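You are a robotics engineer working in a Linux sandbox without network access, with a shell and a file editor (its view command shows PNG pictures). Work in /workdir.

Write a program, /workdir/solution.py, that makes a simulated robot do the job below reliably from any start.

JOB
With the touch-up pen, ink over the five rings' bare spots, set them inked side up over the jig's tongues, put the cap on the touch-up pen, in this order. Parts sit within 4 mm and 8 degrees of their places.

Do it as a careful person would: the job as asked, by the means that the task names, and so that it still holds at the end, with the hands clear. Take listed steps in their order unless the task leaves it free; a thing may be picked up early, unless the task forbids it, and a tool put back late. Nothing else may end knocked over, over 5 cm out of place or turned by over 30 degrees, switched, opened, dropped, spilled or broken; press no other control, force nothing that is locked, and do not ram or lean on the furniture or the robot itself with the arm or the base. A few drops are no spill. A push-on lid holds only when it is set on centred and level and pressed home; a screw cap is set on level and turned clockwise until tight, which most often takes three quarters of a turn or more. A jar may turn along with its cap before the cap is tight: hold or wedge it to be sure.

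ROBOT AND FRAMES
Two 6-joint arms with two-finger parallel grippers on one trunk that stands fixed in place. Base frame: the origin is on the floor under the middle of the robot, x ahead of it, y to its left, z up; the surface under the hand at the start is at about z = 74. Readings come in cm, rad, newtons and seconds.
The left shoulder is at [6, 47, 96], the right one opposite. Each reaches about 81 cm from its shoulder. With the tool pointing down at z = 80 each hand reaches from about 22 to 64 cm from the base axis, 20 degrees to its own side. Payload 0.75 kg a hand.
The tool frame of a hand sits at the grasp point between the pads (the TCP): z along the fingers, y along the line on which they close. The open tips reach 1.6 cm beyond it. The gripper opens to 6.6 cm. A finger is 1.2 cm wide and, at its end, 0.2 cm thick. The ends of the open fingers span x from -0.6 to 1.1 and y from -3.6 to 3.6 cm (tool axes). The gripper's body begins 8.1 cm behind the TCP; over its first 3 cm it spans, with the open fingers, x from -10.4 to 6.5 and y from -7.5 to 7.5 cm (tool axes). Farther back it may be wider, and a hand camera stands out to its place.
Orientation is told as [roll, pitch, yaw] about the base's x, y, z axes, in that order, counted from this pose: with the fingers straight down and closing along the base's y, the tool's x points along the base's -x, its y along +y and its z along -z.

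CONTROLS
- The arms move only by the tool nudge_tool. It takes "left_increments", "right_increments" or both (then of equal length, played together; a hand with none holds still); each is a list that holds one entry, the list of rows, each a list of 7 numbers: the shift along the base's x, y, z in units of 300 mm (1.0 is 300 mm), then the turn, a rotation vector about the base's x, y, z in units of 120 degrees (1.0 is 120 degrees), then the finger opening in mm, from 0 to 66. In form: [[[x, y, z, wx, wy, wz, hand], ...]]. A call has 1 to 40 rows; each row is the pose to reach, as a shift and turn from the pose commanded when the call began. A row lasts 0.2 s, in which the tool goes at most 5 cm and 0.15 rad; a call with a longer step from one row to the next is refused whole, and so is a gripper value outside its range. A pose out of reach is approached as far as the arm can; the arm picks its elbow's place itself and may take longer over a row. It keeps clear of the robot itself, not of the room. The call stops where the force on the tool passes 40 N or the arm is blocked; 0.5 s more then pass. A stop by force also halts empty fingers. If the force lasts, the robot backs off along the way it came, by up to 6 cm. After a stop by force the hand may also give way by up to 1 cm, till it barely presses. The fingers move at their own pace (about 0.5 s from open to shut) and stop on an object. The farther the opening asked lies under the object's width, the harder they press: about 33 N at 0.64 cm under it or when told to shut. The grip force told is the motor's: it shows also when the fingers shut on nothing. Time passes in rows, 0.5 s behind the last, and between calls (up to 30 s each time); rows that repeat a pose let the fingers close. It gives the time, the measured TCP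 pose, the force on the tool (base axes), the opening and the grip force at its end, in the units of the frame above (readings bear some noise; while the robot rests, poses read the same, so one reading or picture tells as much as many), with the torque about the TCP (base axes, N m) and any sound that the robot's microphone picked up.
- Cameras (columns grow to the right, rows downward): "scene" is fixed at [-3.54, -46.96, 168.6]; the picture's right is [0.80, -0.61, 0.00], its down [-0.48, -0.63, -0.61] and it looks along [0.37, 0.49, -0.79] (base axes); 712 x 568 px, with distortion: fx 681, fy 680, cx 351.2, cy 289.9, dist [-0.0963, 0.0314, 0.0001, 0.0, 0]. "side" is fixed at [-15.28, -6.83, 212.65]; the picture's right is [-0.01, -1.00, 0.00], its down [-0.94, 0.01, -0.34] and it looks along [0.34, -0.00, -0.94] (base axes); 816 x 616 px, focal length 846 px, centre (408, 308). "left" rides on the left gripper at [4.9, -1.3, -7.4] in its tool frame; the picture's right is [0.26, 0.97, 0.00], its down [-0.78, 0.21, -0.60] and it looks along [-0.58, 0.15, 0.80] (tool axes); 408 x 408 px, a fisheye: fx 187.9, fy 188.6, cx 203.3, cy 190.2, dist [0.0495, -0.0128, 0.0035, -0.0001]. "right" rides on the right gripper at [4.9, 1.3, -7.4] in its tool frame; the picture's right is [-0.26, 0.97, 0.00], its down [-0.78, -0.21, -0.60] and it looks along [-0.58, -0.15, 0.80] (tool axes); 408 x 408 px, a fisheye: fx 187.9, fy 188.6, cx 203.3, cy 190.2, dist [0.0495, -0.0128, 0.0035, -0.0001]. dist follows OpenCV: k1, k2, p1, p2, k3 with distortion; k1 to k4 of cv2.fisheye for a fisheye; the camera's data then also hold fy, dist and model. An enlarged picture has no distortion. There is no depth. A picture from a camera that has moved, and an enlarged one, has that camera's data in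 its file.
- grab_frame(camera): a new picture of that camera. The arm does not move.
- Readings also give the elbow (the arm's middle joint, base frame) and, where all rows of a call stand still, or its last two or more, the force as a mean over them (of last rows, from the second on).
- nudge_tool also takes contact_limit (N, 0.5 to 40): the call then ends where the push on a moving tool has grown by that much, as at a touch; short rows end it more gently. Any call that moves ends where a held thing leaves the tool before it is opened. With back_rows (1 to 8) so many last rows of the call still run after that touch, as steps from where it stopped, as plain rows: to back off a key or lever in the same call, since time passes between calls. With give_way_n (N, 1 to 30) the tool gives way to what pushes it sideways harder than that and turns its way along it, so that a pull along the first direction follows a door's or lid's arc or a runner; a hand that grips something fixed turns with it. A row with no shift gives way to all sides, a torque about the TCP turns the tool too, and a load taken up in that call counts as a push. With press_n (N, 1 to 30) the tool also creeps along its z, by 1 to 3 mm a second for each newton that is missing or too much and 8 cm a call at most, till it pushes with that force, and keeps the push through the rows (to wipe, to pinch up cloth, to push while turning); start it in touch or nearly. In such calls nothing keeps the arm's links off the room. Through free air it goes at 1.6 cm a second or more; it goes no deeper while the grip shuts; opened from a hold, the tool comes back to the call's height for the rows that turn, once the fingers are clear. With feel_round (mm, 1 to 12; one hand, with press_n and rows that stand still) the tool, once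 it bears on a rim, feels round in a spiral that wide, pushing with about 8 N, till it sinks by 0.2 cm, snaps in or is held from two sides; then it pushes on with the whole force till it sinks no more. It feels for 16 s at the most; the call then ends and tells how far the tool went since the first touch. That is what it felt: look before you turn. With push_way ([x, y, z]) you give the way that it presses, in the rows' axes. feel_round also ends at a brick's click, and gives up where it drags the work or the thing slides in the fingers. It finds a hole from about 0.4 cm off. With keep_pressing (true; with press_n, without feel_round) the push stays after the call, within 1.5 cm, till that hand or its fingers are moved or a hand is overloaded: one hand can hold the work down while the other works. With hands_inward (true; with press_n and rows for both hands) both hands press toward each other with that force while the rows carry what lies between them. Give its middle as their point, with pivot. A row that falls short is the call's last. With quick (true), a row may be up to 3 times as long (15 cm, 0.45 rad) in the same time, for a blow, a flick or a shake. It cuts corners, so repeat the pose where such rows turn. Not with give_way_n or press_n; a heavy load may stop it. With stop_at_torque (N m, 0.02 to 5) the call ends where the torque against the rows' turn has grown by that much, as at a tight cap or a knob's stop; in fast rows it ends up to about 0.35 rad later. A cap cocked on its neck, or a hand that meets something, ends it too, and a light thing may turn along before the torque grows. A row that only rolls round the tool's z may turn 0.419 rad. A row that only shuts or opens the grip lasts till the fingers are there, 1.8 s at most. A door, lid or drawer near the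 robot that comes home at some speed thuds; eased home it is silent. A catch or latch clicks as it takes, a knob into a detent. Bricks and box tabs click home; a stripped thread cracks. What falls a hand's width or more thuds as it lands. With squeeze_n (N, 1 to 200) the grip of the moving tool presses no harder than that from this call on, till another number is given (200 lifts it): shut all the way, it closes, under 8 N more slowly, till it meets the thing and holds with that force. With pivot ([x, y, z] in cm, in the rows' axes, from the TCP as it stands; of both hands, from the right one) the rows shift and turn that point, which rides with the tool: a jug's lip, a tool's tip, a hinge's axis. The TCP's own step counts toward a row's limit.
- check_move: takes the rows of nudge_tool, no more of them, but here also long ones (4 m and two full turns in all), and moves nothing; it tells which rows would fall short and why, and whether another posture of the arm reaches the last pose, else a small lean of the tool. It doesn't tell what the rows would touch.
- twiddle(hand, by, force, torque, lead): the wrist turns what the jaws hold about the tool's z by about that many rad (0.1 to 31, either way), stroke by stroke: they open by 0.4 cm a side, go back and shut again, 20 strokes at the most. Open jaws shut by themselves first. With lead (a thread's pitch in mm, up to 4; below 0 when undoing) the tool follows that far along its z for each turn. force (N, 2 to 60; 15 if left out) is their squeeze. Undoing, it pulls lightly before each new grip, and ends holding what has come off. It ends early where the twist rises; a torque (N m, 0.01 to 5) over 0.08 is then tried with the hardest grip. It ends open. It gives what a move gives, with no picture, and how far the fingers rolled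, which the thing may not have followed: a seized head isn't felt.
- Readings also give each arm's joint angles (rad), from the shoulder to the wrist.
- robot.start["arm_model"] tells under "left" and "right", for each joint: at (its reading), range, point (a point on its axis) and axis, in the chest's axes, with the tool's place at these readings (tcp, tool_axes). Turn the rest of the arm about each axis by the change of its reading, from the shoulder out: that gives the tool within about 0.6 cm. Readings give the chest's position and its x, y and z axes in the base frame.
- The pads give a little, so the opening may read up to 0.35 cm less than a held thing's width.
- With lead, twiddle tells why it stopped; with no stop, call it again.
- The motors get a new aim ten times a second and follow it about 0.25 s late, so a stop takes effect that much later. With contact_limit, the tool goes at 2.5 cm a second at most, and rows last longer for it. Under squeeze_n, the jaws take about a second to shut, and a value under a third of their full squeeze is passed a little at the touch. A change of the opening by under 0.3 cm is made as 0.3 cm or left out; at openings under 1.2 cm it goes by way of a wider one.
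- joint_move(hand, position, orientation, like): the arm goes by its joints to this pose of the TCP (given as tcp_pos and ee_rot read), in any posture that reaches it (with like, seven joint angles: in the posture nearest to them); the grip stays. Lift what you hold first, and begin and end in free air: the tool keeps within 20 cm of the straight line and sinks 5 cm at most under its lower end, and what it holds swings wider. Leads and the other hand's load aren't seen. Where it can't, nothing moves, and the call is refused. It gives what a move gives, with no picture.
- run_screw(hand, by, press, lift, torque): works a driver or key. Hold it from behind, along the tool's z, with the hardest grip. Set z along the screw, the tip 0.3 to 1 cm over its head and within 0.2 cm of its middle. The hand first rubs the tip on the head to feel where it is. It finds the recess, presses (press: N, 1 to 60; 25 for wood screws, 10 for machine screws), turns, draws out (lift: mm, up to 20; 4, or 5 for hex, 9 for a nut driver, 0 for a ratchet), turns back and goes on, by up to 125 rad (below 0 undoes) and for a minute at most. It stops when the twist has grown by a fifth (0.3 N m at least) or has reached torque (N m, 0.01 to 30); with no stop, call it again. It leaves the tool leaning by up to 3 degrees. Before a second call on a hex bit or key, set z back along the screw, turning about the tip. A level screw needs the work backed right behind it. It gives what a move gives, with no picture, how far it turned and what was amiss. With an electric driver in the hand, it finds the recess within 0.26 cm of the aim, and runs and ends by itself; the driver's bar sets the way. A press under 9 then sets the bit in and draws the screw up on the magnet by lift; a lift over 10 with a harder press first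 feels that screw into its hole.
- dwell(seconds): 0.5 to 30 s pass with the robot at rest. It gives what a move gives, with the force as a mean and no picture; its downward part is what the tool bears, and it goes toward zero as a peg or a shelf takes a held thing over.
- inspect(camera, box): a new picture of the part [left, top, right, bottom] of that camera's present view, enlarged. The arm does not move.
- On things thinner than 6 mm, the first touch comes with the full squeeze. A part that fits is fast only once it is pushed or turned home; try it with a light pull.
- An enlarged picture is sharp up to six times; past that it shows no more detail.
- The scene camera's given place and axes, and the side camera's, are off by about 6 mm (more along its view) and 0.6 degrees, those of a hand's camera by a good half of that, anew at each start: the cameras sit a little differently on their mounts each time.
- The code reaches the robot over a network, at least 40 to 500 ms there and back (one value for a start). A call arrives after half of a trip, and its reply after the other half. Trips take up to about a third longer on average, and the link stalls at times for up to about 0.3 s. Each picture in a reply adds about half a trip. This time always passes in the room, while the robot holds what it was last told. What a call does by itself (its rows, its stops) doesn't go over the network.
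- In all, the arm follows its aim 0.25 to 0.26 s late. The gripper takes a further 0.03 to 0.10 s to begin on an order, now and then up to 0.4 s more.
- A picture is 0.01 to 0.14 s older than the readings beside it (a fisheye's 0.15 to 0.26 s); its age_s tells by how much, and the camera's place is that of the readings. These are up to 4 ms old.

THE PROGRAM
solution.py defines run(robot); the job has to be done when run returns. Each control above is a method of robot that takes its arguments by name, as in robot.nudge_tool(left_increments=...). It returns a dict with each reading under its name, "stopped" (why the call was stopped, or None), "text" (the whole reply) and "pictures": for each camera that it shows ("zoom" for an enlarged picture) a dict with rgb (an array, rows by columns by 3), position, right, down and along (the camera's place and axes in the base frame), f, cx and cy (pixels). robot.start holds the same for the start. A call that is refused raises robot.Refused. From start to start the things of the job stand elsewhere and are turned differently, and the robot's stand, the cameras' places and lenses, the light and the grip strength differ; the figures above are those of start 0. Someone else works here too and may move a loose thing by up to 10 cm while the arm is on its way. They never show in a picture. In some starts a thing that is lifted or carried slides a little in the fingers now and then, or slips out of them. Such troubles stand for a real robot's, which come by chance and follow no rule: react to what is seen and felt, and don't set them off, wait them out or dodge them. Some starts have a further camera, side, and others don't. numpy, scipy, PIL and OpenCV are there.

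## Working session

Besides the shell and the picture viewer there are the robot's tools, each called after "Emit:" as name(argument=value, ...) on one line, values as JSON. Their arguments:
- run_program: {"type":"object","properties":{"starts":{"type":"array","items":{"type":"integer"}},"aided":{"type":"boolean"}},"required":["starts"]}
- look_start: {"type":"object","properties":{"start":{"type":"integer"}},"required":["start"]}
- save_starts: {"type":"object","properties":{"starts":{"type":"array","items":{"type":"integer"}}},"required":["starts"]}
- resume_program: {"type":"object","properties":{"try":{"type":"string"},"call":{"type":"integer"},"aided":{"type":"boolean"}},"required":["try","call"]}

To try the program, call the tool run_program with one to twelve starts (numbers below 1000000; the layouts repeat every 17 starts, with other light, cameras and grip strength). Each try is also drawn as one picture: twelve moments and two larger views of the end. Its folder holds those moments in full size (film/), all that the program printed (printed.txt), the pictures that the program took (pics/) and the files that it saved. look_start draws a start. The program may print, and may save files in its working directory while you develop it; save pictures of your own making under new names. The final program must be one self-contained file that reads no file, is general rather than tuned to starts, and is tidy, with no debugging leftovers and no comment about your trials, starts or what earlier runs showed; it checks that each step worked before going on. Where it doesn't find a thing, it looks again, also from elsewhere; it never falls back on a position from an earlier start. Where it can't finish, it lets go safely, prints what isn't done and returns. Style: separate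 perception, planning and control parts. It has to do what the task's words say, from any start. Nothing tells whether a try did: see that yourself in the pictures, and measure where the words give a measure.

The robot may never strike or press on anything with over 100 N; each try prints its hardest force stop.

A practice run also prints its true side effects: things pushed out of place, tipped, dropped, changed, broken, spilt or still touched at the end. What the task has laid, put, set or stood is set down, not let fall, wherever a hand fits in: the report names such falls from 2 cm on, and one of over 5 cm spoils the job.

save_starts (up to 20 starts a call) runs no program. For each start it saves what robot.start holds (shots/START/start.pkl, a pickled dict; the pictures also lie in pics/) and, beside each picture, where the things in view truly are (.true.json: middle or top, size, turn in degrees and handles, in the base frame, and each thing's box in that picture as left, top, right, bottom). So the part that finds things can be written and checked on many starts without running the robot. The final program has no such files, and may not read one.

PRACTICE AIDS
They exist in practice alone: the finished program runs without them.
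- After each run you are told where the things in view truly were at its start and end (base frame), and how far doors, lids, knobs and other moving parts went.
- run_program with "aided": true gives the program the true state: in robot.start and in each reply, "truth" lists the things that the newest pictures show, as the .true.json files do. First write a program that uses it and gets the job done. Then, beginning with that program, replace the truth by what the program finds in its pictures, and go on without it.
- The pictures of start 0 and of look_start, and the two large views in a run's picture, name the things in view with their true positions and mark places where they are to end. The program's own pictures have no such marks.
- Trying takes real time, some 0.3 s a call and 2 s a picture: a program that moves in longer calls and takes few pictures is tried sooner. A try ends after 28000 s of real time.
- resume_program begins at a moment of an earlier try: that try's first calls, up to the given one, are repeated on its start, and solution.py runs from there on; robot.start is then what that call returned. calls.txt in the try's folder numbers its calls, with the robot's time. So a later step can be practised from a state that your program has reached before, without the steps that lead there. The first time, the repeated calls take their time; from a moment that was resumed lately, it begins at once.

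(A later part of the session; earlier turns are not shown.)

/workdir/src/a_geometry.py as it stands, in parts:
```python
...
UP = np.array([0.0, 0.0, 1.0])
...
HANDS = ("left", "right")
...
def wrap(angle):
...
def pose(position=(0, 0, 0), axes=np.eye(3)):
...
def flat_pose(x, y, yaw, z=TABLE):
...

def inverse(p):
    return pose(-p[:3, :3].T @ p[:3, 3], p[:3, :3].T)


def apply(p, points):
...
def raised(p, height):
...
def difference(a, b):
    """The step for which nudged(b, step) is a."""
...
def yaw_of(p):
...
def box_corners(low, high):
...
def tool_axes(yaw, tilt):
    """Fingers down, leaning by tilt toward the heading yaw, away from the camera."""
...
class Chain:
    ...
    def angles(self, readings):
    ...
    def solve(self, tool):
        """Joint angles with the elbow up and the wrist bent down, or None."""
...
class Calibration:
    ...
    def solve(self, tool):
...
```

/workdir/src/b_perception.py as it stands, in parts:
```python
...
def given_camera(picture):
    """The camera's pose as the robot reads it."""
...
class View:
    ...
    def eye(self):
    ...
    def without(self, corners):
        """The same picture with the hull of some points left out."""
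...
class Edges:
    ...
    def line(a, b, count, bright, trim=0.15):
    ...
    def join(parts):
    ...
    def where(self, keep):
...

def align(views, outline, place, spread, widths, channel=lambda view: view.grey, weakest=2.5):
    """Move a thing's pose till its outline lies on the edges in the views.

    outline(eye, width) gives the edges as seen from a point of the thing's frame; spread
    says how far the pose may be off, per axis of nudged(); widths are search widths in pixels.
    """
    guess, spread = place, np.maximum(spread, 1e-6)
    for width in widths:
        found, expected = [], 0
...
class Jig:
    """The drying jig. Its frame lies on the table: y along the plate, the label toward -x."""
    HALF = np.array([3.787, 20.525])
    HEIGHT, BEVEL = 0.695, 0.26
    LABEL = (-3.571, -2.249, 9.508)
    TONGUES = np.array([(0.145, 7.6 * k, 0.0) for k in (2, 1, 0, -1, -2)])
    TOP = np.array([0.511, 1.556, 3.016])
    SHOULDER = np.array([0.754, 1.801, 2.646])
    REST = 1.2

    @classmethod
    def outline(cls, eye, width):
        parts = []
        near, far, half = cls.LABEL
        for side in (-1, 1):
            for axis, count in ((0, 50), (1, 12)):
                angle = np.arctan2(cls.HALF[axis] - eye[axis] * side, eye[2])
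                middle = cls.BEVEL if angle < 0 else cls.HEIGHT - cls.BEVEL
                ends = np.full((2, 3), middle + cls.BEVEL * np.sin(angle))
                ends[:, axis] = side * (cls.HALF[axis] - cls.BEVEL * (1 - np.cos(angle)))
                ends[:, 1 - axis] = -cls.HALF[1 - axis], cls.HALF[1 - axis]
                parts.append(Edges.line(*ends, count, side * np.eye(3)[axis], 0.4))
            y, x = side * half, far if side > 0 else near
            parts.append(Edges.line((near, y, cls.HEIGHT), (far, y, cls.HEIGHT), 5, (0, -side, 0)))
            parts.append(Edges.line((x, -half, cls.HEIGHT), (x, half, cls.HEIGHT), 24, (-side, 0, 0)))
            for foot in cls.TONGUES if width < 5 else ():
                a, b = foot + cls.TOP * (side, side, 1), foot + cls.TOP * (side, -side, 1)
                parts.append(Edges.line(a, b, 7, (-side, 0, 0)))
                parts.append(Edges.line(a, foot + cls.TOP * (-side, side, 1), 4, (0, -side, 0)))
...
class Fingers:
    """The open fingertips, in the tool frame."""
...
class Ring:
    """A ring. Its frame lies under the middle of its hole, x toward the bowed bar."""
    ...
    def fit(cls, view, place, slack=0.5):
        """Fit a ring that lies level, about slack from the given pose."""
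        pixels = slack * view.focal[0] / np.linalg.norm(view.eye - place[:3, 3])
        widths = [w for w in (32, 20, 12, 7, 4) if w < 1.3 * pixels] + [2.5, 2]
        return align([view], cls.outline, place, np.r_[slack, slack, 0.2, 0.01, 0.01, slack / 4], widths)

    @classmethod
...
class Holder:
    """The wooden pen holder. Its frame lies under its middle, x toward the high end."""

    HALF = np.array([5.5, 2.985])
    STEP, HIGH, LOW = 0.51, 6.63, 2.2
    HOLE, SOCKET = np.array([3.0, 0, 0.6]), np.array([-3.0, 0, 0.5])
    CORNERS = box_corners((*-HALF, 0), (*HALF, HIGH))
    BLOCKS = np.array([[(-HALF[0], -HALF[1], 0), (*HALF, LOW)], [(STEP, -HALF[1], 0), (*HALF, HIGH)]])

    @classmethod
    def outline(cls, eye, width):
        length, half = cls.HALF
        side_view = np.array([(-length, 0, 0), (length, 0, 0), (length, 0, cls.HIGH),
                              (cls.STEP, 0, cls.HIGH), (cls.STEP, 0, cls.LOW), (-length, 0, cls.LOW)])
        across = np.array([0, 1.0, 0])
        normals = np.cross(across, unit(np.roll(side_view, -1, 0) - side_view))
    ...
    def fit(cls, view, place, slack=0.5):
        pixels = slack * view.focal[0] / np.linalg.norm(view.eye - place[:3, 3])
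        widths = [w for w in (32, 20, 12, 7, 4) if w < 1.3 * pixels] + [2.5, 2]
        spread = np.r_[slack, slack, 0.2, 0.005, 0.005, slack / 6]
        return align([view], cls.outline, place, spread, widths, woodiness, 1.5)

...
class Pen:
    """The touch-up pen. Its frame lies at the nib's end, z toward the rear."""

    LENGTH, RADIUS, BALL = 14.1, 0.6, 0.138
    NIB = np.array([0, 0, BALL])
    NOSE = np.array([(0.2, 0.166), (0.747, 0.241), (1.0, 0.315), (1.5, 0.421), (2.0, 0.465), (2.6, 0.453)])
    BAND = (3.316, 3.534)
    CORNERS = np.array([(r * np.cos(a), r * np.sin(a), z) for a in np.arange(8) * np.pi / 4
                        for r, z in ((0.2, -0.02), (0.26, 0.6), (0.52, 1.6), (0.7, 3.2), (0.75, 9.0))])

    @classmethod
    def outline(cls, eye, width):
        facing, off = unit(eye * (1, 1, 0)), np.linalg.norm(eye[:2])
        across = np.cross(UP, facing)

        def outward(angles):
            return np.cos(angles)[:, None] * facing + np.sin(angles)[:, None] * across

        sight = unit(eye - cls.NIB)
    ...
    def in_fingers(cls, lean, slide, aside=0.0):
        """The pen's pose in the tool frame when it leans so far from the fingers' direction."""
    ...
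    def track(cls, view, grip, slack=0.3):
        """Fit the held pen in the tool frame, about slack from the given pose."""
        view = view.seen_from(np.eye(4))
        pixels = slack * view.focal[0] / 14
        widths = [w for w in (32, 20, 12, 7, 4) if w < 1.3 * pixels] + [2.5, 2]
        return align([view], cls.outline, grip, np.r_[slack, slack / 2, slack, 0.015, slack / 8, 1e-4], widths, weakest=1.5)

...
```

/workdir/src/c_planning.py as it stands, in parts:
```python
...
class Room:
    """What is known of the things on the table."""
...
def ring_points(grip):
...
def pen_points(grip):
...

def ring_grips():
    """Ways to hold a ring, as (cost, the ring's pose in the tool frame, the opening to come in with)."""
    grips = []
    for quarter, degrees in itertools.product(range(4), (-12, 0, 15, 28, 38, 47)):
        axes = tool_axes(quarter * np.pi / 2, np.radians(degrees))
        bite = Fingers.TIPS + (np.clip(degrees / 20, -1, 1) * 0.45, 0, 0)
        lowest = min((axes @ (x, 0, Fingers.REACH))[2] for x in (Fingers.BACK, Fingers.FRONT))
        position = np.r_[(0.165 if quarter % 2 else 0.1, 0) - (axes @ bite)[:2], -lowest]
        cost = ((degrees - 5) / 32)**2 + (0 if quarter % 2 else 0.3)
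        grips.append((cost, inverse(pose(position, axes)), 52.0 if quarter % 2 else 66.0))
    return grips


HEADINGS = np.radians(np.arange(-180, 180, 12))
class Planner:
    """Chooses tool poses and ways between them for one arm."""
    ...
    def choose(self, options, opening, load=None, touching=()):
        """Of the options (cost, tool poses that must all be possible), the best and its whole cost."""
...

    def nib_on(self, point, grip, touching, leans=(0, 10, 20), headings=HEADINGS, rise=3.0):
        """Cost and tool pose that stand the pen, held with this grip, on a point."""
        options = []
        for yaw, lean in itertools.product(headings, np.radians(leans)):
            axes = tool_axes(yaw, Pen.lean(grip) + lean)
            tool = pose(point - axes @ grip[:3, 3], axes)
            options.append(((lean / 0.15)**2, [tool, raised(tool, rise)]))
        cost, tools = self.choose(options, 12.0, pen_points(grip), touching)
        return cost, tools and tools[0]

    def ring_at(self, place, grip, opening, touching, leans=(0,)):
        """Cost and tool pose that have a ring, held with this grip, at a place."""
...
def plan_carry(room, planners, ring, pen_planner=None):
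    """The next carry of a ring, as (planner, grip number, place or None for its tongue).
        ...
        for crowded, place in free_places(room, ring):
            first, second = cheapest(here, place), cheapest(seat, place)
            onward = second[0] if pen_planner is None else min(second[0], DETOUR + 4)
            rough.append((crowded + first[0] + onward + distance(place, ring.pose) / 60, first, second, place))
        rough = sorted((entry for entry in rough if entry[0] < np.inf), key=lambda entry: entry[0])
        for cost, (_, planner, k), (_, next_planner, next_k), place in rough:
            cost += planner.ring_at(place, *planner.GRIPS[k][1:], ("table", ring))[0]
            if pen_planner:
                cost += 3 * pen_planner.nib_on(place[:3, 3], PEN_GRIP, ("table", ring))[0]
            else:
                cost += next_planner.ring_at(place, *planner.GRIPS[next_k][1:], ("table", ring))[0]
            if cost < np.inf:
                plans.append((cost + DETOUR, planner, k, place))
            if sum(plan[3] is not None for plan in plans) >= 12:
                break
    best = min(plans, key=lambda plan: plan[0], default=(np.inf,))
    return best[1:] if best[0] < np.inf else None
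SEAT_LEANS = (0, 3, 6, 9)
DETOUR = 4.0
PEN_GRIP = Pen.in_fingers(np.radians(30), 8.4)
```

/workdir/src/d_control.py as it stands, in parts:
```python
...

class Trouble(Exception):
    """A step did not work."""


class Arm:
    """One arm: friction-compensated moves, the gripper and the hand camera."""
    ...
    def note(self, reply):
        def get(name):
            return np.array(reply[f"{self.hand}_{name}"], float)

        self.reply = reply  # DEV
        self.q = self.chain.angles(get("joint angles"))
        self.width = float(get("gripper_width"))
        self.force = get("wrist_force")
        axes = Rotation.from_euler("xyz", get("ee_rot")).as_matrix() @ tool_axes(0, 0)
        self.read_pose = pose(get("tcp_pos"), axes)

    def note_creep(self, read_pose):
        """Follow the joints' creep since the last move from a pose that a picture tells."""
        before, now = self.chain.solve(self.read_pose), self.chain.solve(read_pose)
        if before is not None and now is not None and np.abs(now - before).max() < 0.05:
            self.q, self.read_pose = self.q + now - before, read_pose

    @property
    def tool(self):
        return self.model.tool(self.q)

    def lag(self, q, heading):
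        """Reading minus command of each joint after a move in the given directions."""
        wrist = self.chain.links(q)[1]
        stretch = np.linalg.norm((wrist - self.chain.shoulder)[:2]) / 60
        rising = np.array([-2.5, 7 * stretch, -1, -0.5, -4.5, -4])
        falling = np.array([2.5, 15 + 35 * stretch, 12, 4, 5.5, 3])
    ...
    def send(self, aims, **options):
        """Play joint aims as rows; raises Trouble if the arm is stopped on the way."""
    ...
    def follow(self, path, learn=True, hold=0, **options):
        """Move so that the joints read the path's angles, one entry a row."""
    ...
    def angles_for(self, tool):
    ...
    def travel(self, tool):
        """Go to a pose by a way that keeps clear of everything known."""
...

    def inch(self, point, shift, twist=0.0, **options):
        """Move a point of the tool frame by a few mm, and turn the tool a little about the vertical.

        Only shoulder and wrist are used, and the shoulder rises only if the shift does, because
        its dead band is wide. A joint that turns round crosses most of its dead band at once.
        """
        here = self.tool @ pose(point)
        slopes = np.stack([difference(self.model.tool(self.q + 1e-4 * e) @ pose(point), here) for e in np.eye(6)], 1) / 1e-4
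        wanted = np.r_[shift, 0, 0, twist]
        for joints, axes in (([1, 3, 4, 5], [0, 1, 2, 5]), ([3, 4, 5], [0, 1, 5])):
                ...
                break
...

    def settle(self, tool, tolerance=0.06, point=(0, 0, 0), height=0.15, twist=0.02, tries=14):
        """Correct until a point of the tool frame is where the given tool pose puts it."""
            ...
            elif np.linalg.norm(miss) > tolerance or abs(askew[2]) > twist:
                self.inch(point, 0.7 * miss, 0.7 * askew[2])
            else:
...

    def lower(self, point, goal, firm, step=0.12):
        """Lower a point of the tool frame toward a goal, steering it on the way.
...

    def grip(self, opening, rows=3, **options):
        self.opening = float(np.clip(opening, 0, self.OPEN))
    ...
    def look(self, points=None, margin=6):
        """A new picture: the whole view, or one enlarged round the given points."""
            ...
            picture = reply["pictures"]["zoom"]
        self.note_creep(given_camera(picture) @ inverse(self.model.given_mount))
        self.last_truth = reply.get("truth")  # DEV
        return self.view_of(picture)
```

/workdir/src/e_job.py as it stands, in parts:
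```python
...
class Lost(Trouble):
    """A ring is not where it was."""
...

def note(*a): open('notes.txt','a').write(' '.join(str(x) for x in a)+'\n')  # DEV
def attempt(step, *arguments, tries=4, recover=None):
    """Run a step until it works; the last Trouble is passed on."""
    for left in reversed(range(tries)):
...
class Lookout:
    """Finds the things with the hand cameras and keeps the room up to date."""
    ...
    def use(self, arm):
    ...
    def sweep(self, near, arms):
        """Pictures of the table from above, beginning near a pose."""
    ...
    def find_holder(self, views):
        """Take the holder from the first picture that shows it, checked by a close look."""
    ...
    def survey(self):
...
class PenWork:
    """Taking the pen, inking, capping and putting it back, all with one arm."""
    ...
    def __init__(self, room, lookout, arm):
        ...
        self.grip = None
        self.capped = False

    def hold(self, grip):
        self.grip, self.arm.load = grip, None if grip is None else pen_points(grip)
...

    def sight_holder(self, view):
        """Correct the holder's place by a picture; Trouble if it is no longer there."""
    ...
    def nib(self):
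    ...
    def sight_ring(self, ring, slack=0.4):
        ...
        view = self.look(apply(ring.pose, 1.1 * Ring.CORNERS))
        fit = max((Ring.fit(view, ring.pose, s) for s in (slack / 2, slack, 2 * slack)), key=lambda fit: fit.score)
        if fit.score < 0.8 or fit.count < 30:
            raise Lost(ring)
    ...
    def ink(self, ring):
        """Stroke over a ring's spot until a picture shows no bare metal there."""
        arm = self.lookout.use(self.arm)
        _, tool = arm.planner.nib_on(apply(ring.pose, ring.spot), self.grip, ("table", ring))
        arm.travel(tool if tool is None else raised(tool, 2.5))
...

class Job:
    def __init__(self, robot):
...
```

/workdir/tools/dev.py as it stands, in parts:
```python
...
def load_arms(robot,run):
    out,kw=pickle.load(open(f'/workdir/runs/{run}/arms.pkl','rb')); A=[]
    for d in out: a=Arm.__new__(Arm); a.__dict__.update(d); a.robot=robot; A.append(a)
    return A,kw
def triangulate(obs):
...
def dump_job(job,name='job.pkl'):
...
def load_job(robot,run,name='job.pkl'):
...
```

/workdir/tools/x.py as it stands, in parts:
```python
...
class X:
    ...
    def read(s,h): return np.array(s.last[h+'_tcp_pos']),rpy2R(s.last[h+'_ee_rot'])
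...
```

```bash
cd /workdir; python - <<'EOF'
p='src/d_control.py'; s=open(p).read()
a=s.index('    def note_creep('); b=s.index('    @property\n    def tool(')
s=s[:a]+'''    def note_creep(self, picture):
        """Follow the joints' creep from picture to picture; these tell a pose but no angles."""
        now = self.chain.solve(given_camera(picture) @ inverse(self.model.given_mount))
        if now is not None and self.pictured is not None:
            self.q = self.q + wrap(now - self.pictured)
        self.pictured = now

'''+s[b:]
s=s.replace("        self.note_creep(given_camera(picture) @ inverse(self.model.given_mount))\n","        self.note_creep(picture)\n")
s=s.replace('''        self.q = self.chain.angles(get("joint angles"))
''','''        self.q, self.pictured = self.chain.angles(get("joint angles")), None
''')
open(p,'w').write(s)
p='tools/dev.py'; s=open(p).read()
s=s.replace("        a.robot=robot\n        if a.lag_error","        a.robot=robot; a.pictured=None\n        if a.lag_error")
open(p,'w').write(s)
EOF
cat > tools/exp.py <<'EOF'
from dev import *
@runner
def run(robot):
    job=load_job(robot,'018_start0'); room=job.room; pen=job.pen; arm=pen.arm
    for ring in (room.rings[0],room.rings[3]):
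        _, tool = arm.planner.nib_on(apply(ring.pose, ring.spot), pen.grip, ("table", ring)); arm.travel(raised(tool, 4))
        note(arm.q)
        for j in (0,2,3,4,5):
            q0=arm.q.copy(); a0=arm.aim.copy(); out=[]; cross=0; st=.002 if j==0 else .003
            for s in [1]*7+[-1]*10+[1]*10:
                arm.send([arm.aim+s*st*np.eye(6)[j]]); d=1000*(arm.q-q0); out.append(int(round(d[j]))); d[j]=0; cross=np.maximum(cross,np.abs(d))
            note(j,st,out[:7],out[7:17],out[17:],np.round(cross).astype(int))
EOF
```

```text
(no output)
```

Emit:
resume_program(try="018_start0", call=68)

```text
start 0: the program ran to its end; ended at 384 s after 272 calls; force stops 0; side effects: tu pen is still touched; picture: runs/024_start0/film.png
truly, at the start (base frame, cm): touch-up pen middle [40.3, -33.3, 81.7], turned -101.0 degrees; drying jig middle [43.4, 4.0, 75.5], turned -90.0 degrees; coated ring middle [32.3, 22.8, 74.2], turned -115.0 degrees; coated ring middle [33.2, -17.9, 74.2], turned -4.0 degrees; coated ring middle [33.6, 5.6, 74.2], turned 152.0 degrees; coated ring middle [26.1, -3.3, 74.2], turned -51.0 degrees; coated ring middle [26.0, -19.6, 74.2], turned -13.0 degrees; pen holder middle [41.1, -30.1, 77.3], turned -101.0 degrees; pen cap middle [41.6, -27.2, 76.5], turned -101.0 degrees; ring bundle middle [39.6, -64.0, 76.1], turned -75.0 degrees
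truly, at the end (base frame, cm): touch-up pen middle [31.7, 6.9, 83.8], turned -110.0 degrees; drying jig middle [43.4, 4.0, 75.5], turned -90.0 degrees; coated ring middle [32.3, 22.8, 74.2], turned -115.0 degrees; coated ring middle [33.2, -17.9, 74.2], turned -4.0 degrees; coated ring middle [33.6, 5.6, 74.2], turned 152.0 degrees; coated ring middle [26.1, -3.3, 74.2], turned -51.0 degrees; coated ring middle [26.0, -19.6, 74.2], turned -13.0 degrees; drying leaflet middle [65.4, 16.3, 87.3], turned -97.0 degrees; raw slider middle [28.9, 74.5, 76.5], turned -90.0 degrees; raw rectangle ring middle [33.2, 74.5, 76.5], turned -90.0 degrees; pen cap middle [41.7, -27.0, 76.5], turned -102.0 degrees; raw d-ring middle [37.5, 74.5, 76.6], turned -90.0 degrees; raw rectangle ring middle [41.8, 74.5, 76.5], turned -90.0 degrees; casting holder middle [39.6, 74.5, 74.8], turned -90.0 degrees; raw slider middle [46.1, 74.5, 76.5], turned -90.0 degrees; pen holder middle [41.1, -29.8, 77.3], turned -102.0 degrees
```

```bash
cd /workdir; cat runs/024_start0/notes.txt
```

```text
[ 0.63  0.1   2.26  0.68  0.9  -1.94]
0 0.002 [0, 0, 3, 3, 3, 7, 8] [8, 8, 8, 8, 7, 5, 1, 0, -4, -4] [-4, -4, -4, -2, -2, 0, 1, 1, 5, 5] [ 0  6  4  2  1 14]
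2 0.003 [0, 0, 0, 4, 7, 11, 12] [12, 12, 12, 12, 7, 7, 2, 0, -3, -3] [-3, -3, -3, -3, -3, 0, 5, 7, 7, 12] [ 7  3  0  9  7 14]
3 0.003 [0, 0, 8, 8, 8, 17, 19] [19, 19, 19, 8, 8, 8, 8, 0, 0, 0] [0, 0, 0, 0, 0, 12, 12, 12, 12, 12] [2 0 6 0 2 6]
4 0.003 [2, 2, 2, 7, 9, 13, 18] [18, 18, 18, 7, 7, 7, 7, 0, 0, 0] [0, 0, 0, 0, 0, 4, 7, 7, 16, 16] [ 4  2  1 14  0 10]
5 0.003 [0, 3, 3, 8, 14, 14, 21] [21, 21, 12, 12, 12, 10, 1, 1, 1, -9] [-9, -2, -2, -2, 7, 7, 12, 12, 12, 19] [2 0 3 1 0 0]
[ 1.12  0.68  1.3  -0.09  0.66  0.1 ]
0 0.002 [2, 5, 7, 9, 12, 14, 14] [14, 14, 14, 14, 9, 7, 5, 2, 2, 0] [0, 0, 2, 2, 2, 4, 9, 10, 14, 17] [ 0  8 11 11  5 21]
2 0.003 [0, 4, 4, 11, 18, 18, 19] [19, 18, 18, 14, 12, 12, 5, 4, 4, -2] [-2, -2, 0, 0, 5, 7, 7, 18, 19, 21] [ 0  4  0 12 10 16]
3 0.003 [7, 7, 7, 8, 22, 24, 24] [24, 24, 17, 17, 10, 10, 3, 3, 3, -4] [-4, 0, 1, 5, 5, 5, 21, 21, 21, 22] [ 0  0  2  0 10  5]
4 0.003 [0, 3, 8, 8, 15, 15, 28] [22, 22, 22, 17, 17, 10, 10, 3, 3, -2] [-7, -5, -5, 5, 5, 5, 15, 15, 12, 21] [0 2 3 7 0 4]
5 0.003 [-2, -2, -2, 3, 3, 3, 14] [14, 14, 14, 10, 10, 3, 3, -2, -2, -2] [-2, -2, -5, 2, 2, 3, 12, 12, 12, 21] [0 0 2 5 4 0]
```

```bash
cd /workdir; python - <<'EOF'
p='src/d_control.py'; s=open(p).read()
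a=s.index('    def inch('); b=s.index('    def settle(')
s=s[:a]+'''    def inch(self, point, shift, twist=0.0):
        """Move a point of the tool frame by a few mm, and turn the tool a little about the vertical.

        The elbow rests, and the shoulder rises only if the shift does: their dead bands are wide.
        A joint that turns round crosses most of its dead band at once.
        """
        here = self.tool @ pose(point)
        slopes = np.stack([difference(self.model.tool(self.q + 1e-4 * e) @ pose(point), here) for e in np.eye(6)], 1) / 1e-4
        for ease, axes in (([0.5, 1, 0, 1, 1, 0], 3), ([0.5, 0, 0, 1, 1, 0], 2)):
            step = ease * (np.linalg.pinv(slopes[:axes] * ease) @ shift[:axes])
            if step[1] >= 0 or shift[2] > 0:
                break
        if twist:
            step[5] = (twist - slopes[5] @ step) / slopes[5, 5]
        step /= max(1, np.abs(step).max() / 0.04)
        heading = np.where(np.abs(step) > 0.3 * self.COUNT, np.sign(step), self.heading)
        band = self.lag(self.q, -1) - self.lag(self.q, 1)
        self.send([self.aim + step + 0.35 * band * (heading - self.heading)])
        self.heading = heading

'''+s[b:]
s=s.replace("self.inch(point, 0.7 * miss, 0.7 * askew[2])","self.inch(point, 0.7 * miss, 0.7 * askew[2] * (abs(askew[2]) > twist / 2))")
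s=s.replace('''    def grip(self''','''    def press(self, force, depth):
        """Push straight down until the force is read or the command has gone so much deeper."""
        step = self.angles_for(raised(self.tool, -0.12)) - self.q
        for _ in range(int(depth / 0.12)):
            self.send([self.aim + step] * 3)
            note('   press',np.round(self.tool[:3,3],2),self.force,self.reply['text'][-200:] if 'sound' in self.reply['text'].lower() or 'click' in self.reply['text'] else '')  # DEV
            if self.force[2] > force:
                return True
        return False

    def grip(self''')
s=s.replace('class Trouble(Exception):','def note(*a): open(\'notes.txt\',\'a\').write(\' \'.join(str(x) for x in a)+\'\\n\')  # DEV\nclass Trouble(Exception):')
open(p,'w').write(s)

p='src/a_geometry.py'; s=open(p).read()
s=s.replace('''def inverse(p):''','''def levelled(p):
    return flat_pose(*p[:2, 3], yaw_of(p), p[2, 3])


def inverse(p):''')
open(p,'w').write(s)

p='src/b_perception.py'; s=open(p).read()
s=s.replace('''    @classmethod
    def fit(cls, view, place, slack=0.5):
        """Fit a ring that lies level, about slack from the given pose."""
        pixels = slack * view.focal[0] / np.linalg.norm(view.eye - place[:3, 3])
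        widths = [w for w in (32, 20, 12, 7, 4) if w < 1.3 * pixels] + [2.5, 2]
        return align([view], cls.outline, place, np.r_[slack, slack, 0.2, 0.01, 0.01, slack / 4], widths)
''','''    @classmethod
    def fit(cls, view, place, slack=0.5, tilt=0.01):
        """Fit a ring about slack from the given pose, and tilted from it by about tilt."""
        spread = np.r_[slack, slack, 0.2, tilt, tilt, slack / 4]
        return align([view], cls.outline, place, spread, search_widths(view, place, slack), lambda v: v.rgb[..., 2])

    @classmethod
    def track(cls, view, place, slack, tilt=0.01):
        """The best of the fits with narrow and wide searches."""
        return max((cls.fit(view, place, s, tilt) for s in (slack / 2, slack, 2 * slack)), key=lambda fit: fit.score)
''')
s=s.replace('''        pixels = slack * view.focal[0] / np.linalg.norm(view.eye - place[:3, 3])
        widths = [w for w in (32, 20, 12, 7, 4) if w < 1.3 * pixels] + [2.5, 2]
        spread = np.r_[slack, slack, 0.2, 0.005, 0.005, slack / 6]
        return align([view], cls.outline, place, spread, widths, woodiness, 1.5)''','''        spread = np.r_[slack, slack, 0.2, 0.005, 0.005, slack / 6]
        return align([view], cls.outline, place, spread, search_widths(view, place, slack), woodiness, 1.5)''')
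s=s.replace('''        pixels = slack * view.focal[0] / 14
        widths = [w for w in (32, 20, 12, 7, 4) if w < 1.3 * pixels] + [2.5, 2]
        return align([view], cls.outline, grip, np.r_[slack, slack / 2, slack, 0.015, slack / 8, 1e-4], widths, weakest=1.5)''','''        spread = np.r_[slack, slack / 2, slack, 0.015, slack / 8, 1e-4]
        return align([view], cls.outline, grip, spread, search_widths(view, grip, slack), weakest=1.5)''')
s=s.replace('''def align(views''','''def search_widths(view, place, slack):
    """Narrowing search widths in pixels for a thing that may be slack from its place."""
    pixels = slack * view.focal[0] / np.linalg.norm(view.eye - place[:3, 3])
    return [width for width in (32, 20, 12, 7, 4) if width < 1.3 * pixels] + [2.5, 2]


def align(views''')
open(p,'w').write(s)

p='src/c_planning.py'; s=open(p).read()
s=s.replace('''    def nib_on(self, point, grip, touching, leans=(0, 10, 20), headings=HEADINGS, rise=3.0):
        """Cost and tool pose that stand the pen, held with this grip, on a point."""
        options = []
        for yaw, lean in itertools.product(headings, np.radians(leans)):
            axes = tool_axes(yaw, Pen.lean(grip) + lean)
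            tool = pose(point - axes @ grip[:3, 3], axes)
            options.append(((lean / 0.15)**2, [tool, raised(tool, rise)]))
        cost, tools = self.choose(options, 12.0, pen_points(grip), touching)
        return cost, tools and tools[0]
''','''    def nib_on(self, ring, grip):
        """Cost and tool pose that stand the pen, held with this grip, on a ring's place."""
        options = []
        for yaw, lean in itertools.product(HEADINGS, np.radians([0, 10, 20])):
            tool = pen_pose(ring[:3, 3] + Ring.THICK * UP, grip, yaw, lean)
            options.append(((lean / 0.15)**2, [tool, raised(tool, 3.0)]))
        cost, tools = self.choose(options, 12.0, pen_points(grip), "all")
        return cost, tools and tools[0]

    def pen_heading(self, grip, feet, liked=None):
        """Cost and heading, from the holder's, with which the pen can go in and out at these feet."""
        options, holder = [], self.room.holder
        for yaw in HEADINGS if liked is None else liked + HEADINGS:
            tools = [pen_pose(apply(holder, foot), grip, yaw_of(holder) + yaw) for foot in feet]
            cost = 0 if liked is None else (wrap(yaw - liked) / 0.2)**2
            options.append((cost, tools + [raised(tool, 8.5) for tool in tools] + [tools[0] @ pose((0, 0, -8))]))
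        cost, tools = self.choose(options, 44.0, None, ("pen",))
        return cost, tools and wrap(np.arctan2(-tools[0][0, 1], tools[0][1, 1]) - yaw_of(holder))
''')
s=s.replace('''def ring_grips():''','''def pen_pose(point, grip, heading, lean=0.0):
    """The tool pose that has the nib's end at a point and the pen leaning so far from upright."""
    axes = tool_axes(heading, Pen.lean(grip) + lean)
    return pose(point - axes @ grip[:3, 3], axes)


def ring_grips():''')
s=s.replace('''        cost, tools = self.choose(options, 12.0, pen_points(grip), "all")''','''        cost, tools = self.choose(options, 12.0, pen_points(grip), ("table", *self.room.rings))''')
s=s.replace("pen_planner.nib_on(place[:3, 3], PEN_GRIP, (\"table\", ring))[0]","pen_planner.nib_on(place, PEN_GRIP)[0]")
open(p,'w').write(s)

p='src/e_job.py'; s=open(p).read()
s=s.replace("def note(*a): open('notes.txt','a').write(' '.join(str(x) for x in a)+'\\n')  # DEV\n","")
a=s.index('    def sight_holder('); b=s.index('    @property\n    def nib(')
s=s[:a]+'''    def sight_holder(self):
        """Correct the holder's place by a picture; Trouble if it is no longer there."""
        room, arm = self.room, self.arm
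        corners = apply(room.holder, 1.1 * Holder.CORNERS)
        if self.grip is None:
            view = arm.look(corners)
        else:
            view = arm.look(corners).without(apply(arm.tool @ self.grip, Pen.HULL))
        fit = max((Holder.fit(view, levelled(room.holder), slack) for slack in (0.3, 0.7)), key=lambda fit: fit.score)
        note('  holder %.2f %d'%(fit.score,fit.count),np.round(10*difference(fit.pose,room.holder),1))  # DEV
        if fit.score < 0.6 or fit.count < 40:
            arm.line(raised(arm.tool, 3.0))
            self.lookout.find_holder(self.lookout.sweep(room.holder, [arm]))
            raise Trouble("the pen holder had moved")
        room.holder = fit.pose
        return view

    def upright(self, point, grip=None):
        """The tool pose that stands the nib's end on a point of the holder's frame."""
        holder = self.room.holder
        return pen_pose(apply(holder, point), self.grip if grip is None else grip, yaw_of(holder) + self.heading)

    def plan_heading(self, grip, feet, liked=None):
        _, self.heading = self.arm.planner.pen_heading(grip, feet, liked)
        if self.heading is None:
            raise Trouble("the pen holder is out of reach")

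    def take(self, leans, feet):
        """Draw the pen out of its hole, with the fingers at one of these slants to it."""
        arm, room = self.lookout.use(self.arm), self.room
        grips = [Pen.in_fingers(np.radians(lean), self.SLIDE) for lean in leans]
        grip = min(grips, key=lambda g: arm.planner.pen_heading(g, feet)[0] + 8 * abs(Pen.lean(g) - Pen.lean(grips[0])))
        self.plan_heading(grip, feet)
        arm.opening = 44.0
        arm.travel(self.upright(Holder.HOLE, grip) @ pose((0, 0, -8)))
        self.sight_holder()
        arm.line(self.upright(Holder.HOLE, grip) @ pose((0, 0, -0.5)))
        self.sight_holder()
        arm.settle(self.upright(Holder.HOLE, grip), 0.1, height=0.25, twist=0.05)
        arm.grip(0, 5, squeeze_n=200)
        if not 0.7 < arm.width < 1.6:
            self.let_go()
            raise Trouble("the fingers did not get the pen")
        room.pen_stands = False
        self.hold(grip)
        arm.line(raised(arm.tool, 8.0), 0.9)
        self.look()

    def let_go(self):
        self.arm.grip(44)
        self.hold(None)
        self.arm.line(self.arm.tool @ pose((0, 0, -8)))

    def aim_at(self, mouth):
        """Bring the pen's lower end just over a point of the holder's frame."""
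        arm = self.lookout.use(self.arm)
        mouth = mouth + self.CAPPED * self.capped * UP
        arm.travel(self.upright(mouth + 2.0 * UP))
        for height in (0.8, 0.4):
            self.look()
            self.sight_holder()
            arm.line(self.upright(mouth + height * UP))
        arm.settle(self.upright(mouth + 0.3 * UP), 0.08, self.grip[:3, 3], 0.2, 0.03)

    def depth_over(self, foot):
        """How far the pen's lower end is over a point of the holder's frame."""
        return apply(inverse(self.room.holder) @ self.arm.tool, self.grip[:3, 3])[2] - self.CAPPED * self.capped - foot[2]

    def put_back(self):
        arm = self.arm
        self.plan_heading(self.grip, [Holder.HOLE], self.heading)
        self.aim_at(Holder.HOLE * (1, 1, 0) + Holder.HIGH * UP)
        tool = self.upright(Holder.HOLE + (self.CAPPED * self.capped - 0.3) * UP)
        arm.slide_down(tool, (0, 0, 0), 3.0)
        note('  put back: left',self.depth_over(Holder.HOLE),arm.force)  # DEV
        if self.depth_over(Holder.HOLE) > 1.2:
            arm.line(raised(arm.tool, Holder.HIGH + 1 - self.depth_over(Holder.HOLE)), 0.9)
            raise Trouble("the pen did not go into its hole")
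        self.let_go()
        self.room.pen_stands = True

    def cap(self):
        """Push the pen home into the cap, which stands open end up in its socket."""
        arm = self.arm
        self.aim_at(Holder.SOCKET + Holder.CAP_LENGTH * UP)
        arm.slide_down(self.upright(Holder.SOCKET + (self.CAPPED - 0.3) * UP), self.grip[:3, 3], 3.0)
        note('  cap: left',self.depth_over(Holder.SOCKET)-self.CAPPED,arm.force)  # DEV
        self.arm.look(apply(self.room.holder, Holder.SOCKET + box_corners((-2, -2, 0), (2, 2, 7))))  # DEV
        arm.press(30, 3.0)
        self.arm.look(apply(self.room.holder, Holder.SOCKET + box_corners((-2, -2, 0), (2, 2, 7))))  # DEV
        arm.line(raised(arm.tool, 7.0), 0.9)
        self.capped = True
        self.look()

'''+s[b:]
s=s.replace('''        fit = max((Ring.fit(view, ring.pose, s) for s in (slack / 2, slack, 2 * slack)), key=lambda fit: fit.score)
''','''        fit = Ring.track(view, levelled(ring.pose), slack)
''')
s=s.replace('''arm.planner.nib_on(apply(ring.pose, ring.spot), self.grip, ("table", ring))''','''arm.planner.nib_on(ring.pose, self.grip)''')
s=s.replace('''        self.capped = False

''','''        self.heading = None
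        self.capped = False

''')
a=s.index('class Job:')
s=s[:a]+'''class RingWork:
    """Picking rings up and setting them down, with either arm."""

    SQUEEZE = 25

    def __init__(self, room, lookout):
        self.room, self.lookout = room, lookout
        self.arm = self.ring = self.grip = None

    def hold(self, grip):
        self.grip, self.arm.load = grip, None if grip is None else ring_points(grip)

    def sight_lying(self, slack):
        ring = self.ring
        fit = Ring.track(self.arm.look(apply(ring.pose, 1.3 * Ring.CORNERS)), levelled(ring.pose), slack)
        note('  lying %.2f %d'%(fit.score,fit.count),np.round(10*difference(fit.pose,ring.pose),1))  # DEV
        if fit.score < 0.75 or fit.count < 25:
            raise Lost(ring)
        ring.pose = fit.pose

    def sight_held(self, points=()):
        """Bring the grip up to date; gives the picture, with the ring left out."""
        arm = self.arm
        view = arm.look(np.r_[apply(arm.tool @ self.grip, 1.1 * Ring.CORNERS), np.reshape(points, (-1, 3))])
        fit = Ring.track(view, view.tool @ self.grip, 0.25, 0.04)
        note('  held %.2f %d'%(fit.score,fit.count),np.round(10*difference(fit.pose,view.tool @ self.grip),1),arm.width)  # DEV
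        if fit.score < 0.6 or fit.count < 20:
            raise Trouble("the ring is not seen in the fingers")
        self.hold(inverse(view.tool) @ fit.pose)
        return view.without(apply(fit.pose, 1.08 * Ring.CORNERS))

    def pick(self, arm, ring, number):
        self.arm, self.ring = self.lookout.use(arm), ring
        _, grip, arm.opening = Planner.GRIPS[number]
        arm.travel(raised(levelled(ring.pose) @ inverse(grip), 3.0))
        self.sight_lying(0.5)
        arm.line(raised(ring.pose @ inverse(grip), 1.1))
        self.sight_lying(0.3)
        tool = ring.pose @ inverse(grip)
        arm.settle(raised(tool, 0.7), 0.12, Fingers.TIPS, 0.3, 0.04)
        arm.lower(Fingers.TIPS, apply(tool, Fingers.TIPS) - 0.4 * UP, 2.0)
        note('  pick',number,np.round(10*(apply(arm.tool,Fingers.TIPS)-apply(tool,Fingers.TIPS)),1),arm.force)  # DEV
        arm.grip(0, 5, squeeze_n=self.SQUEEZE)
        self.hold(grip)
        arm.line(raised(arm.tool, 2.0), 0.9)
        self.sight_held()

    def set_down(self, place):
        """Lay the held ring on the table."""
        arm = self.arm
        arm.travel(raised(place @ inverse(self.grip), 2.5))
        self.sight_held()
        arm.line(raised(place @ inverse(self.grip), 0.6))
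        arm.lower(self.grip[:3, 3], place[:3, 3] - 0.5 * UP, 2.0, 0.15)
        self.let_go(place)

    def let_go(self, place):
        arm = self.arm
        self.ring.pose = flat_pose(*(arm.tool @ self.grip)[:2, 3], yaw_of(arm.tool @ self.grip), place[2, 3])
        arm.grip(10 * arm.width + 12)
        self.hold(None)
        arm.line(raised(arm.tool, 3.5), 0.9)

    def sight_seat(self):
        """The ring's seat and how the ring is held, from one picture."""
        room, tongue = self.room, Jig.TONGUES[self.ring.tongue]
        view = self.sight_held(apply(room.jig, tongue + box_corners((-4, -9, 0), (4, 9, 3))))
        fit = Jig.fit(view, room.jig, np.r_[[0.25] * 3, [0.004] * 3], (8, 4, 2.5, 2))
        seat = fit.pose @ inverse(room.jig) @ room.seat(self.ring.tongue)
        note('  seat %.2f %d'%(fit.score,fit.count),np.round(10*difference(seat,room.seat(self.ring.tongue)),1))  # DEV
        return seat

    def seat(self):
        """Lower the held ring over its tongue till it rests on the posts."""
        arm, ring = self.arm, self.ring
        seat = self.room.seat(ring.tongue)
        _, tool = arm.planner.ring_at(seat, self.grip, 10 * arm.width, ("jig",), SEAT_LEANS)
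        arm.travel(tool if tool is None else raised(tool, 3.0))
        leaning = inverse(seat) @ tool @ self.grip
        over = Jig.TOP[2] - Jig.REST
        seat = self.sight_seat()
        arm.line(raised(seat @ leaning @ inverse(self.grip), over + 0.6))
        seat = self.sight_seat()
        arm.settle(raised(seat @ leaning @ inverse(self.grip), over + 0.3), 0.08, self.grip[:3, 3], 0.2, 0.02)
        arm.lower(self.grip[:3, 3], seat[:3, 3] - 0.6 * UP, 3.0, 0.15)
        note('  down',np.round(10*difference(arm.tool@self.grip,seat),1),arm.force)  # DEV
        self.arm.look(apply(seat, 1.5 * Ring.CORNERS))  # DEV
        self.let_go(seat)
        ring.seated = True
        self.arm.look(apply(seat, 1.5 * Ring.CORNERS))  # DEV


class Job:
    def __init__(self, robot):
        self.room = Room()
        self.arms = [Arm(robot, hand, self.room) for hand in HANDS]
        self.lookout = Lookout(self.room, self.arms)
        self.pen = PenWork(self.room, self.lookout, self.arms[1])
        self.hands = RingWork(self.room, self.lookout)

    def carry(self, ring, arms, pen_planner=None):
        """Carry a ring one stage on: to its tongue, or to a better place on the table."""
        plan = plan_carry(self.room, [arm.planner for arm in arms], ring, pen_planner)
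        if plan is None:
            raise Trouble("a ring is out of reach")
        planner, number, place = plan
        arm = next(arm for arm in arms if arm.planner is planner)
        note('carry',ring.tongue,arm.hand,number,None if place is None else place[:2,3],'t',arm.reply.get('time_s'))  # DEV
        self.hands.pick(arm, ring, number)
        if place is None:
            self.hands.seat()
        else:
            self.hands.set_down(place)
'''
open(p,'w').write(s)

p='src/b_perception.py'; s=open(p).read()
s=s.replace('''np.array([-3.0, 0, 0.5])
''','''np.array([-3.0, 0, 0.5])
    CAP_LENGTH = 4.1
''')
s=s.replace('''(0.7, 3.2), (0.75, 9.0))])
''','''(0.7, 3.2), (0.75, 9.0))])
    HULL = box_corners((-1, -1, -0.9), (1, 1, 9))
''')
open(p,'w').write(s)

p='src/d_control.py'; s=open(p).read()
s=s.replace('''    def press(self''','''    def slide_down(self, tool, point, firm):
        """Go straight down toward a pose in short stretches; stops where firm newtons hold it up."""
        free = self.force[2]
        for _ in range(40):
            before = apply(self.tool, point)[2]
            left = before - apply(tool, point)[2]
            if left < 0.05:
                return
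            depth = min(left, 0.3)
            self.follow([self.angles_for(raised(tool, left - depth))], learn=False)
            note('     slide',np.round(10*(apply(self.tool,point)-apply(tool,point)),1),self.force)  # DEV
            if self.force[2] > free + firm and before - apply(self.tool, point)[2] < 0.5 * depth:
                return

    def press(self''')
open(p,'w').write(s)
EOF
cat > tools/exp.py <<'EOF'
from dev import *
@runner
def run(robot):
    job=Job(robot); room=job.room; pen=job.pen
    job.lookout.survey(); dump_job(job,'survey.pkl'); note('survey done',job.arms[0].reply['time_s'],job.arms[1].reply['time_s'])
    for ring in room.rings:
        if pen.arm.planner.nib_on(ring.pose,PEN_GRIP)[0]>DETOUR: job.carry(ring,job.arms,pen.arm.planner)
    pen.take((30,),[Holder.HOLE]); dump_job(job,'pen.pkl'); note('pen taken',pen.arm.reply['time_s'])
    for ring in room.rings: pen.ink(ring)
    dump_job(job,'inked.pkl'); note('inked',pen.arm.reply['time_s'])
    pen.put_back(); dump_job(job,'back.pkl'); note('back',pen.arm.reply['time_s'])
EOF
```

```text
(no output)
```

Emit:
run_program(starts=[0])

```text
start 0: the program crashed; ended at 464 s after 414 calls; force stops 0; side effects: tu pen is still touched; picture: runs/025_start0/film.png
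truly, at the start (base frame, cm): touch-up pen middle [40.3, -33.3, 81.7], turned -101.0 degrees; drying jig middle [43.4, 4.0, 75.5], turned -90.0 degrees; coated ring middle [32.3, 22.8, 74.2], turned -115.0 degrees; coated ring middle [33.2, -17.9, 74.2], turned -4.0 degrees; coated ring middle [33.6, 5.6, 74.2], turned 152.0 degrees; coated ring middle [26.1, -3.3, 74.2], turned -51.0 degrees; coated ring middle [26.0, -19.6, 74.2], turned -13.0 degrees; pen holder middle [41.1, -30.1, 77.3], turned -101.0 degrees; pen cap middle [41.6, -27.2, 76.5], turned -101.0 degrees; ring bundle middle [39.6, -64.0, 76.1], turned -75.0 degrees
truly, at the end (base frame, cm): touch-up pen middle [29.3, 16.1, 82.1], turned -93.0 degrees; drying jig middle [43.4, 4.0, 75.5], turned -90.0 degrees; coated ring middle [28.3, 15.7, 74.2], turned -45.0 degrees; coated ring middle [33.2, -17.9, 74.2], turned -4.0 degrees; coated ring middle [33.6, 5.7, 74.2], turned 152.0 degrees; coated ring middle [26.1, -3.2, 74.2], turned -51.0 degrees; coated ring middle [25.9, -19.7, 74.2], turned -13.0 degrees; drying leaflet middle [65.4, 16.3, 87.3], turned -97.0 degrees; raw slider middle [28.9, 74.5, 76.5], turned -90.0 degrees; raw rectangle ring middle [33.2, 74.5, 76.5], turned -90.0 degrees; raw d-ring middle [37.5, 74.5, 76.6], turned -90.0 degrees; raw rectangle ring middle [41.8, 74.5, 76.5], turned -90.0 degrees; casting holder middle [39.6, 74.5, 74.8], turned -90.0 degrees; raw slider middle [46.1, 74.5, 76.5], turned -90.0 degrees; raw rectangle ring middle [50.4, 74.5, 76.5], turned -90.0 degrees
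truly, parts that move: tray left inner wall turns from 90 (shut) to 0 (open) degrees: 0 at the start, 0 to 0 on the way, 0 at the end; tray left wall top turns from 90 (shut) to 0 (open) degrees: 0 at the start, 0 to 0 on the way, 0 at the end; tray left front ear turns from 90 (shut) to 0 (open) degrees: 0 at the start, 0 to 0 on the way, 0 at the end; tray left outer wall turns from 90 (shut) to 0 (open) degrees: 0 at the start, 0 to 0 on the way, 0 at the end
Traceback (most recent call last):
  File "/workdir/tools/dev.py", line 92, in run
    try: go(robot)
         ~~^^^^^^^
  File "/workdir/tools/exp.py", line 9, in run
    for ring in room.rings: pen.ink(ring)
                            ~~~~~~~^^^^^^
  File "/workdir/src/e_job.py", line 357, in ink
    patch = self.bare_rest(ring)
  File "/workdir/src/e_job.py", line 317, in bare_rest
    self.arm.line(self.nib_to(apply(ring.pose, ring.spot) + 1.5 * UP + ahead * outward))
    ~~~~~~~~~~~~~^^^^^^^^^^^^^^^^^^^^^^^^^^^^^^^^^^^^^^^^^^^^^^^^^^^^^^^^^^^^^^^^^^^^^^^
  File "/workdir/src/d_control.py", line 129, in line
    self.glide([self.angles_for(nudged(now, step * k / count)) for k in range(1, count + 1)],
                ~~~~~~~~~~~~~~~^^^^^^^^^^^^^^^^^^^^^^^^^^^^^^^
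  File "/workdir/src/d_control.py", line 111, in angles_for
    raise Trouble(f"a pose is out of the {self.hand} arm's reach")
d_control.Trouble: a pose is out of the right arm's reach
```

```bash
cd /workdir; grep -v '^       \[' runs/025_start0/notes.txt | tr -s ' ' | cut -c1-140
```

```text
survey done 128.1 118.0
carry 0 left 19 [28.32 16.18] t 128.1
 lying 0.99 123 [-1.7 0.3 -0.1 0.1 -0. -0. ]
 lying 1.00 124 [-0.2 -0.2 -0.5 -0. 0. 0. ]
 pick 19 [-0.8 0.3 0.4] [-2.2 2.4 6.7]
 held 0.96 95 [0.4 0.5 0.2 0.1 0. 0. ] 3.39
 held 0.97 96 [-0. 0. -0. -0. 0. 0.] 3.39
 holder 0.87 90 [ 0.5 1.2 -0. 0. -0. -0. ]
 holder 0.93 76 [-1.1 0.6 -0.1 -0. -0. 0. ]
pen taken 179.8
ring 4 area 8.00 t 187.0
 touch [-0.9 1.5] offset [ 0.2 -1.4 2.5] F 1.7 free 0.5
ring 4 area 2.69 t 205.4
 touch [0. 1.] offset [ 0. -0.3 0.4] F 6.1 free 1.05
ring 4 area 0.00 t 219.2
ring 1 area 7.81 t 226.5
 touch [0.2 0.6] offset [ 0. 0.1 -0.2] F 4.7 free 1.45
ring 1 area 2.81 t 239.8
 touch [0.6 0.2] offset [ 0. 0.2 -0.3] F 6.6 free 1.5
ring 1 area 2.38 t 257.9
 touch [-0.2 -0.6] offset [ 0. 0.3 -0.6] F 6.0 free 1.9
ring 1 area 0.00 t 271.6
ring 3 area 7.88 t 278.9
 touch [-0.5 0.3] offset [-0. -0.2 0.3] F 3.4 free 1.5
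ring 3 area 2.50 t 294.5
 touch [-0.4 0.2] offset [-0. -0.1 0.1] F 3.1 free 1.25
ring 3 area 0.00 t 310.9
ring 2 area 8.38 t 319.3
 touch [2.5 2.7] offset [-1.2 -1.5 3.1] F 1.5 free 0.35
ring 2 area 8.38 t 350.9
 touch [-0.4 -0.1] offset [ 0.2 0.3 -0.6] F 3.1 free 1.1
ring 2 area 2.81 t 363.3
 touch [ 0.3 -1.2] offset [ 0.2 0.2 -0.6] F 1.9 free 0.7
ring 2 area 0.00 t 395.4
ring 0 area 7.06 t 404.0
 touch [-0.3 0.3] offset [ 0.2 0.3 -0.6] F 5.1 free 0.7
ring 0 area 2.31 t 425.8
 touch [1.2 4.2] offset [-1.6 -3.2 6.2] F 1.7 free -0.1
ring 0 area 2.63 t 446.4
 touch [1.1 1.1] offset [-0.7 -1.3 2.7] F 0.6 free -1.0
```

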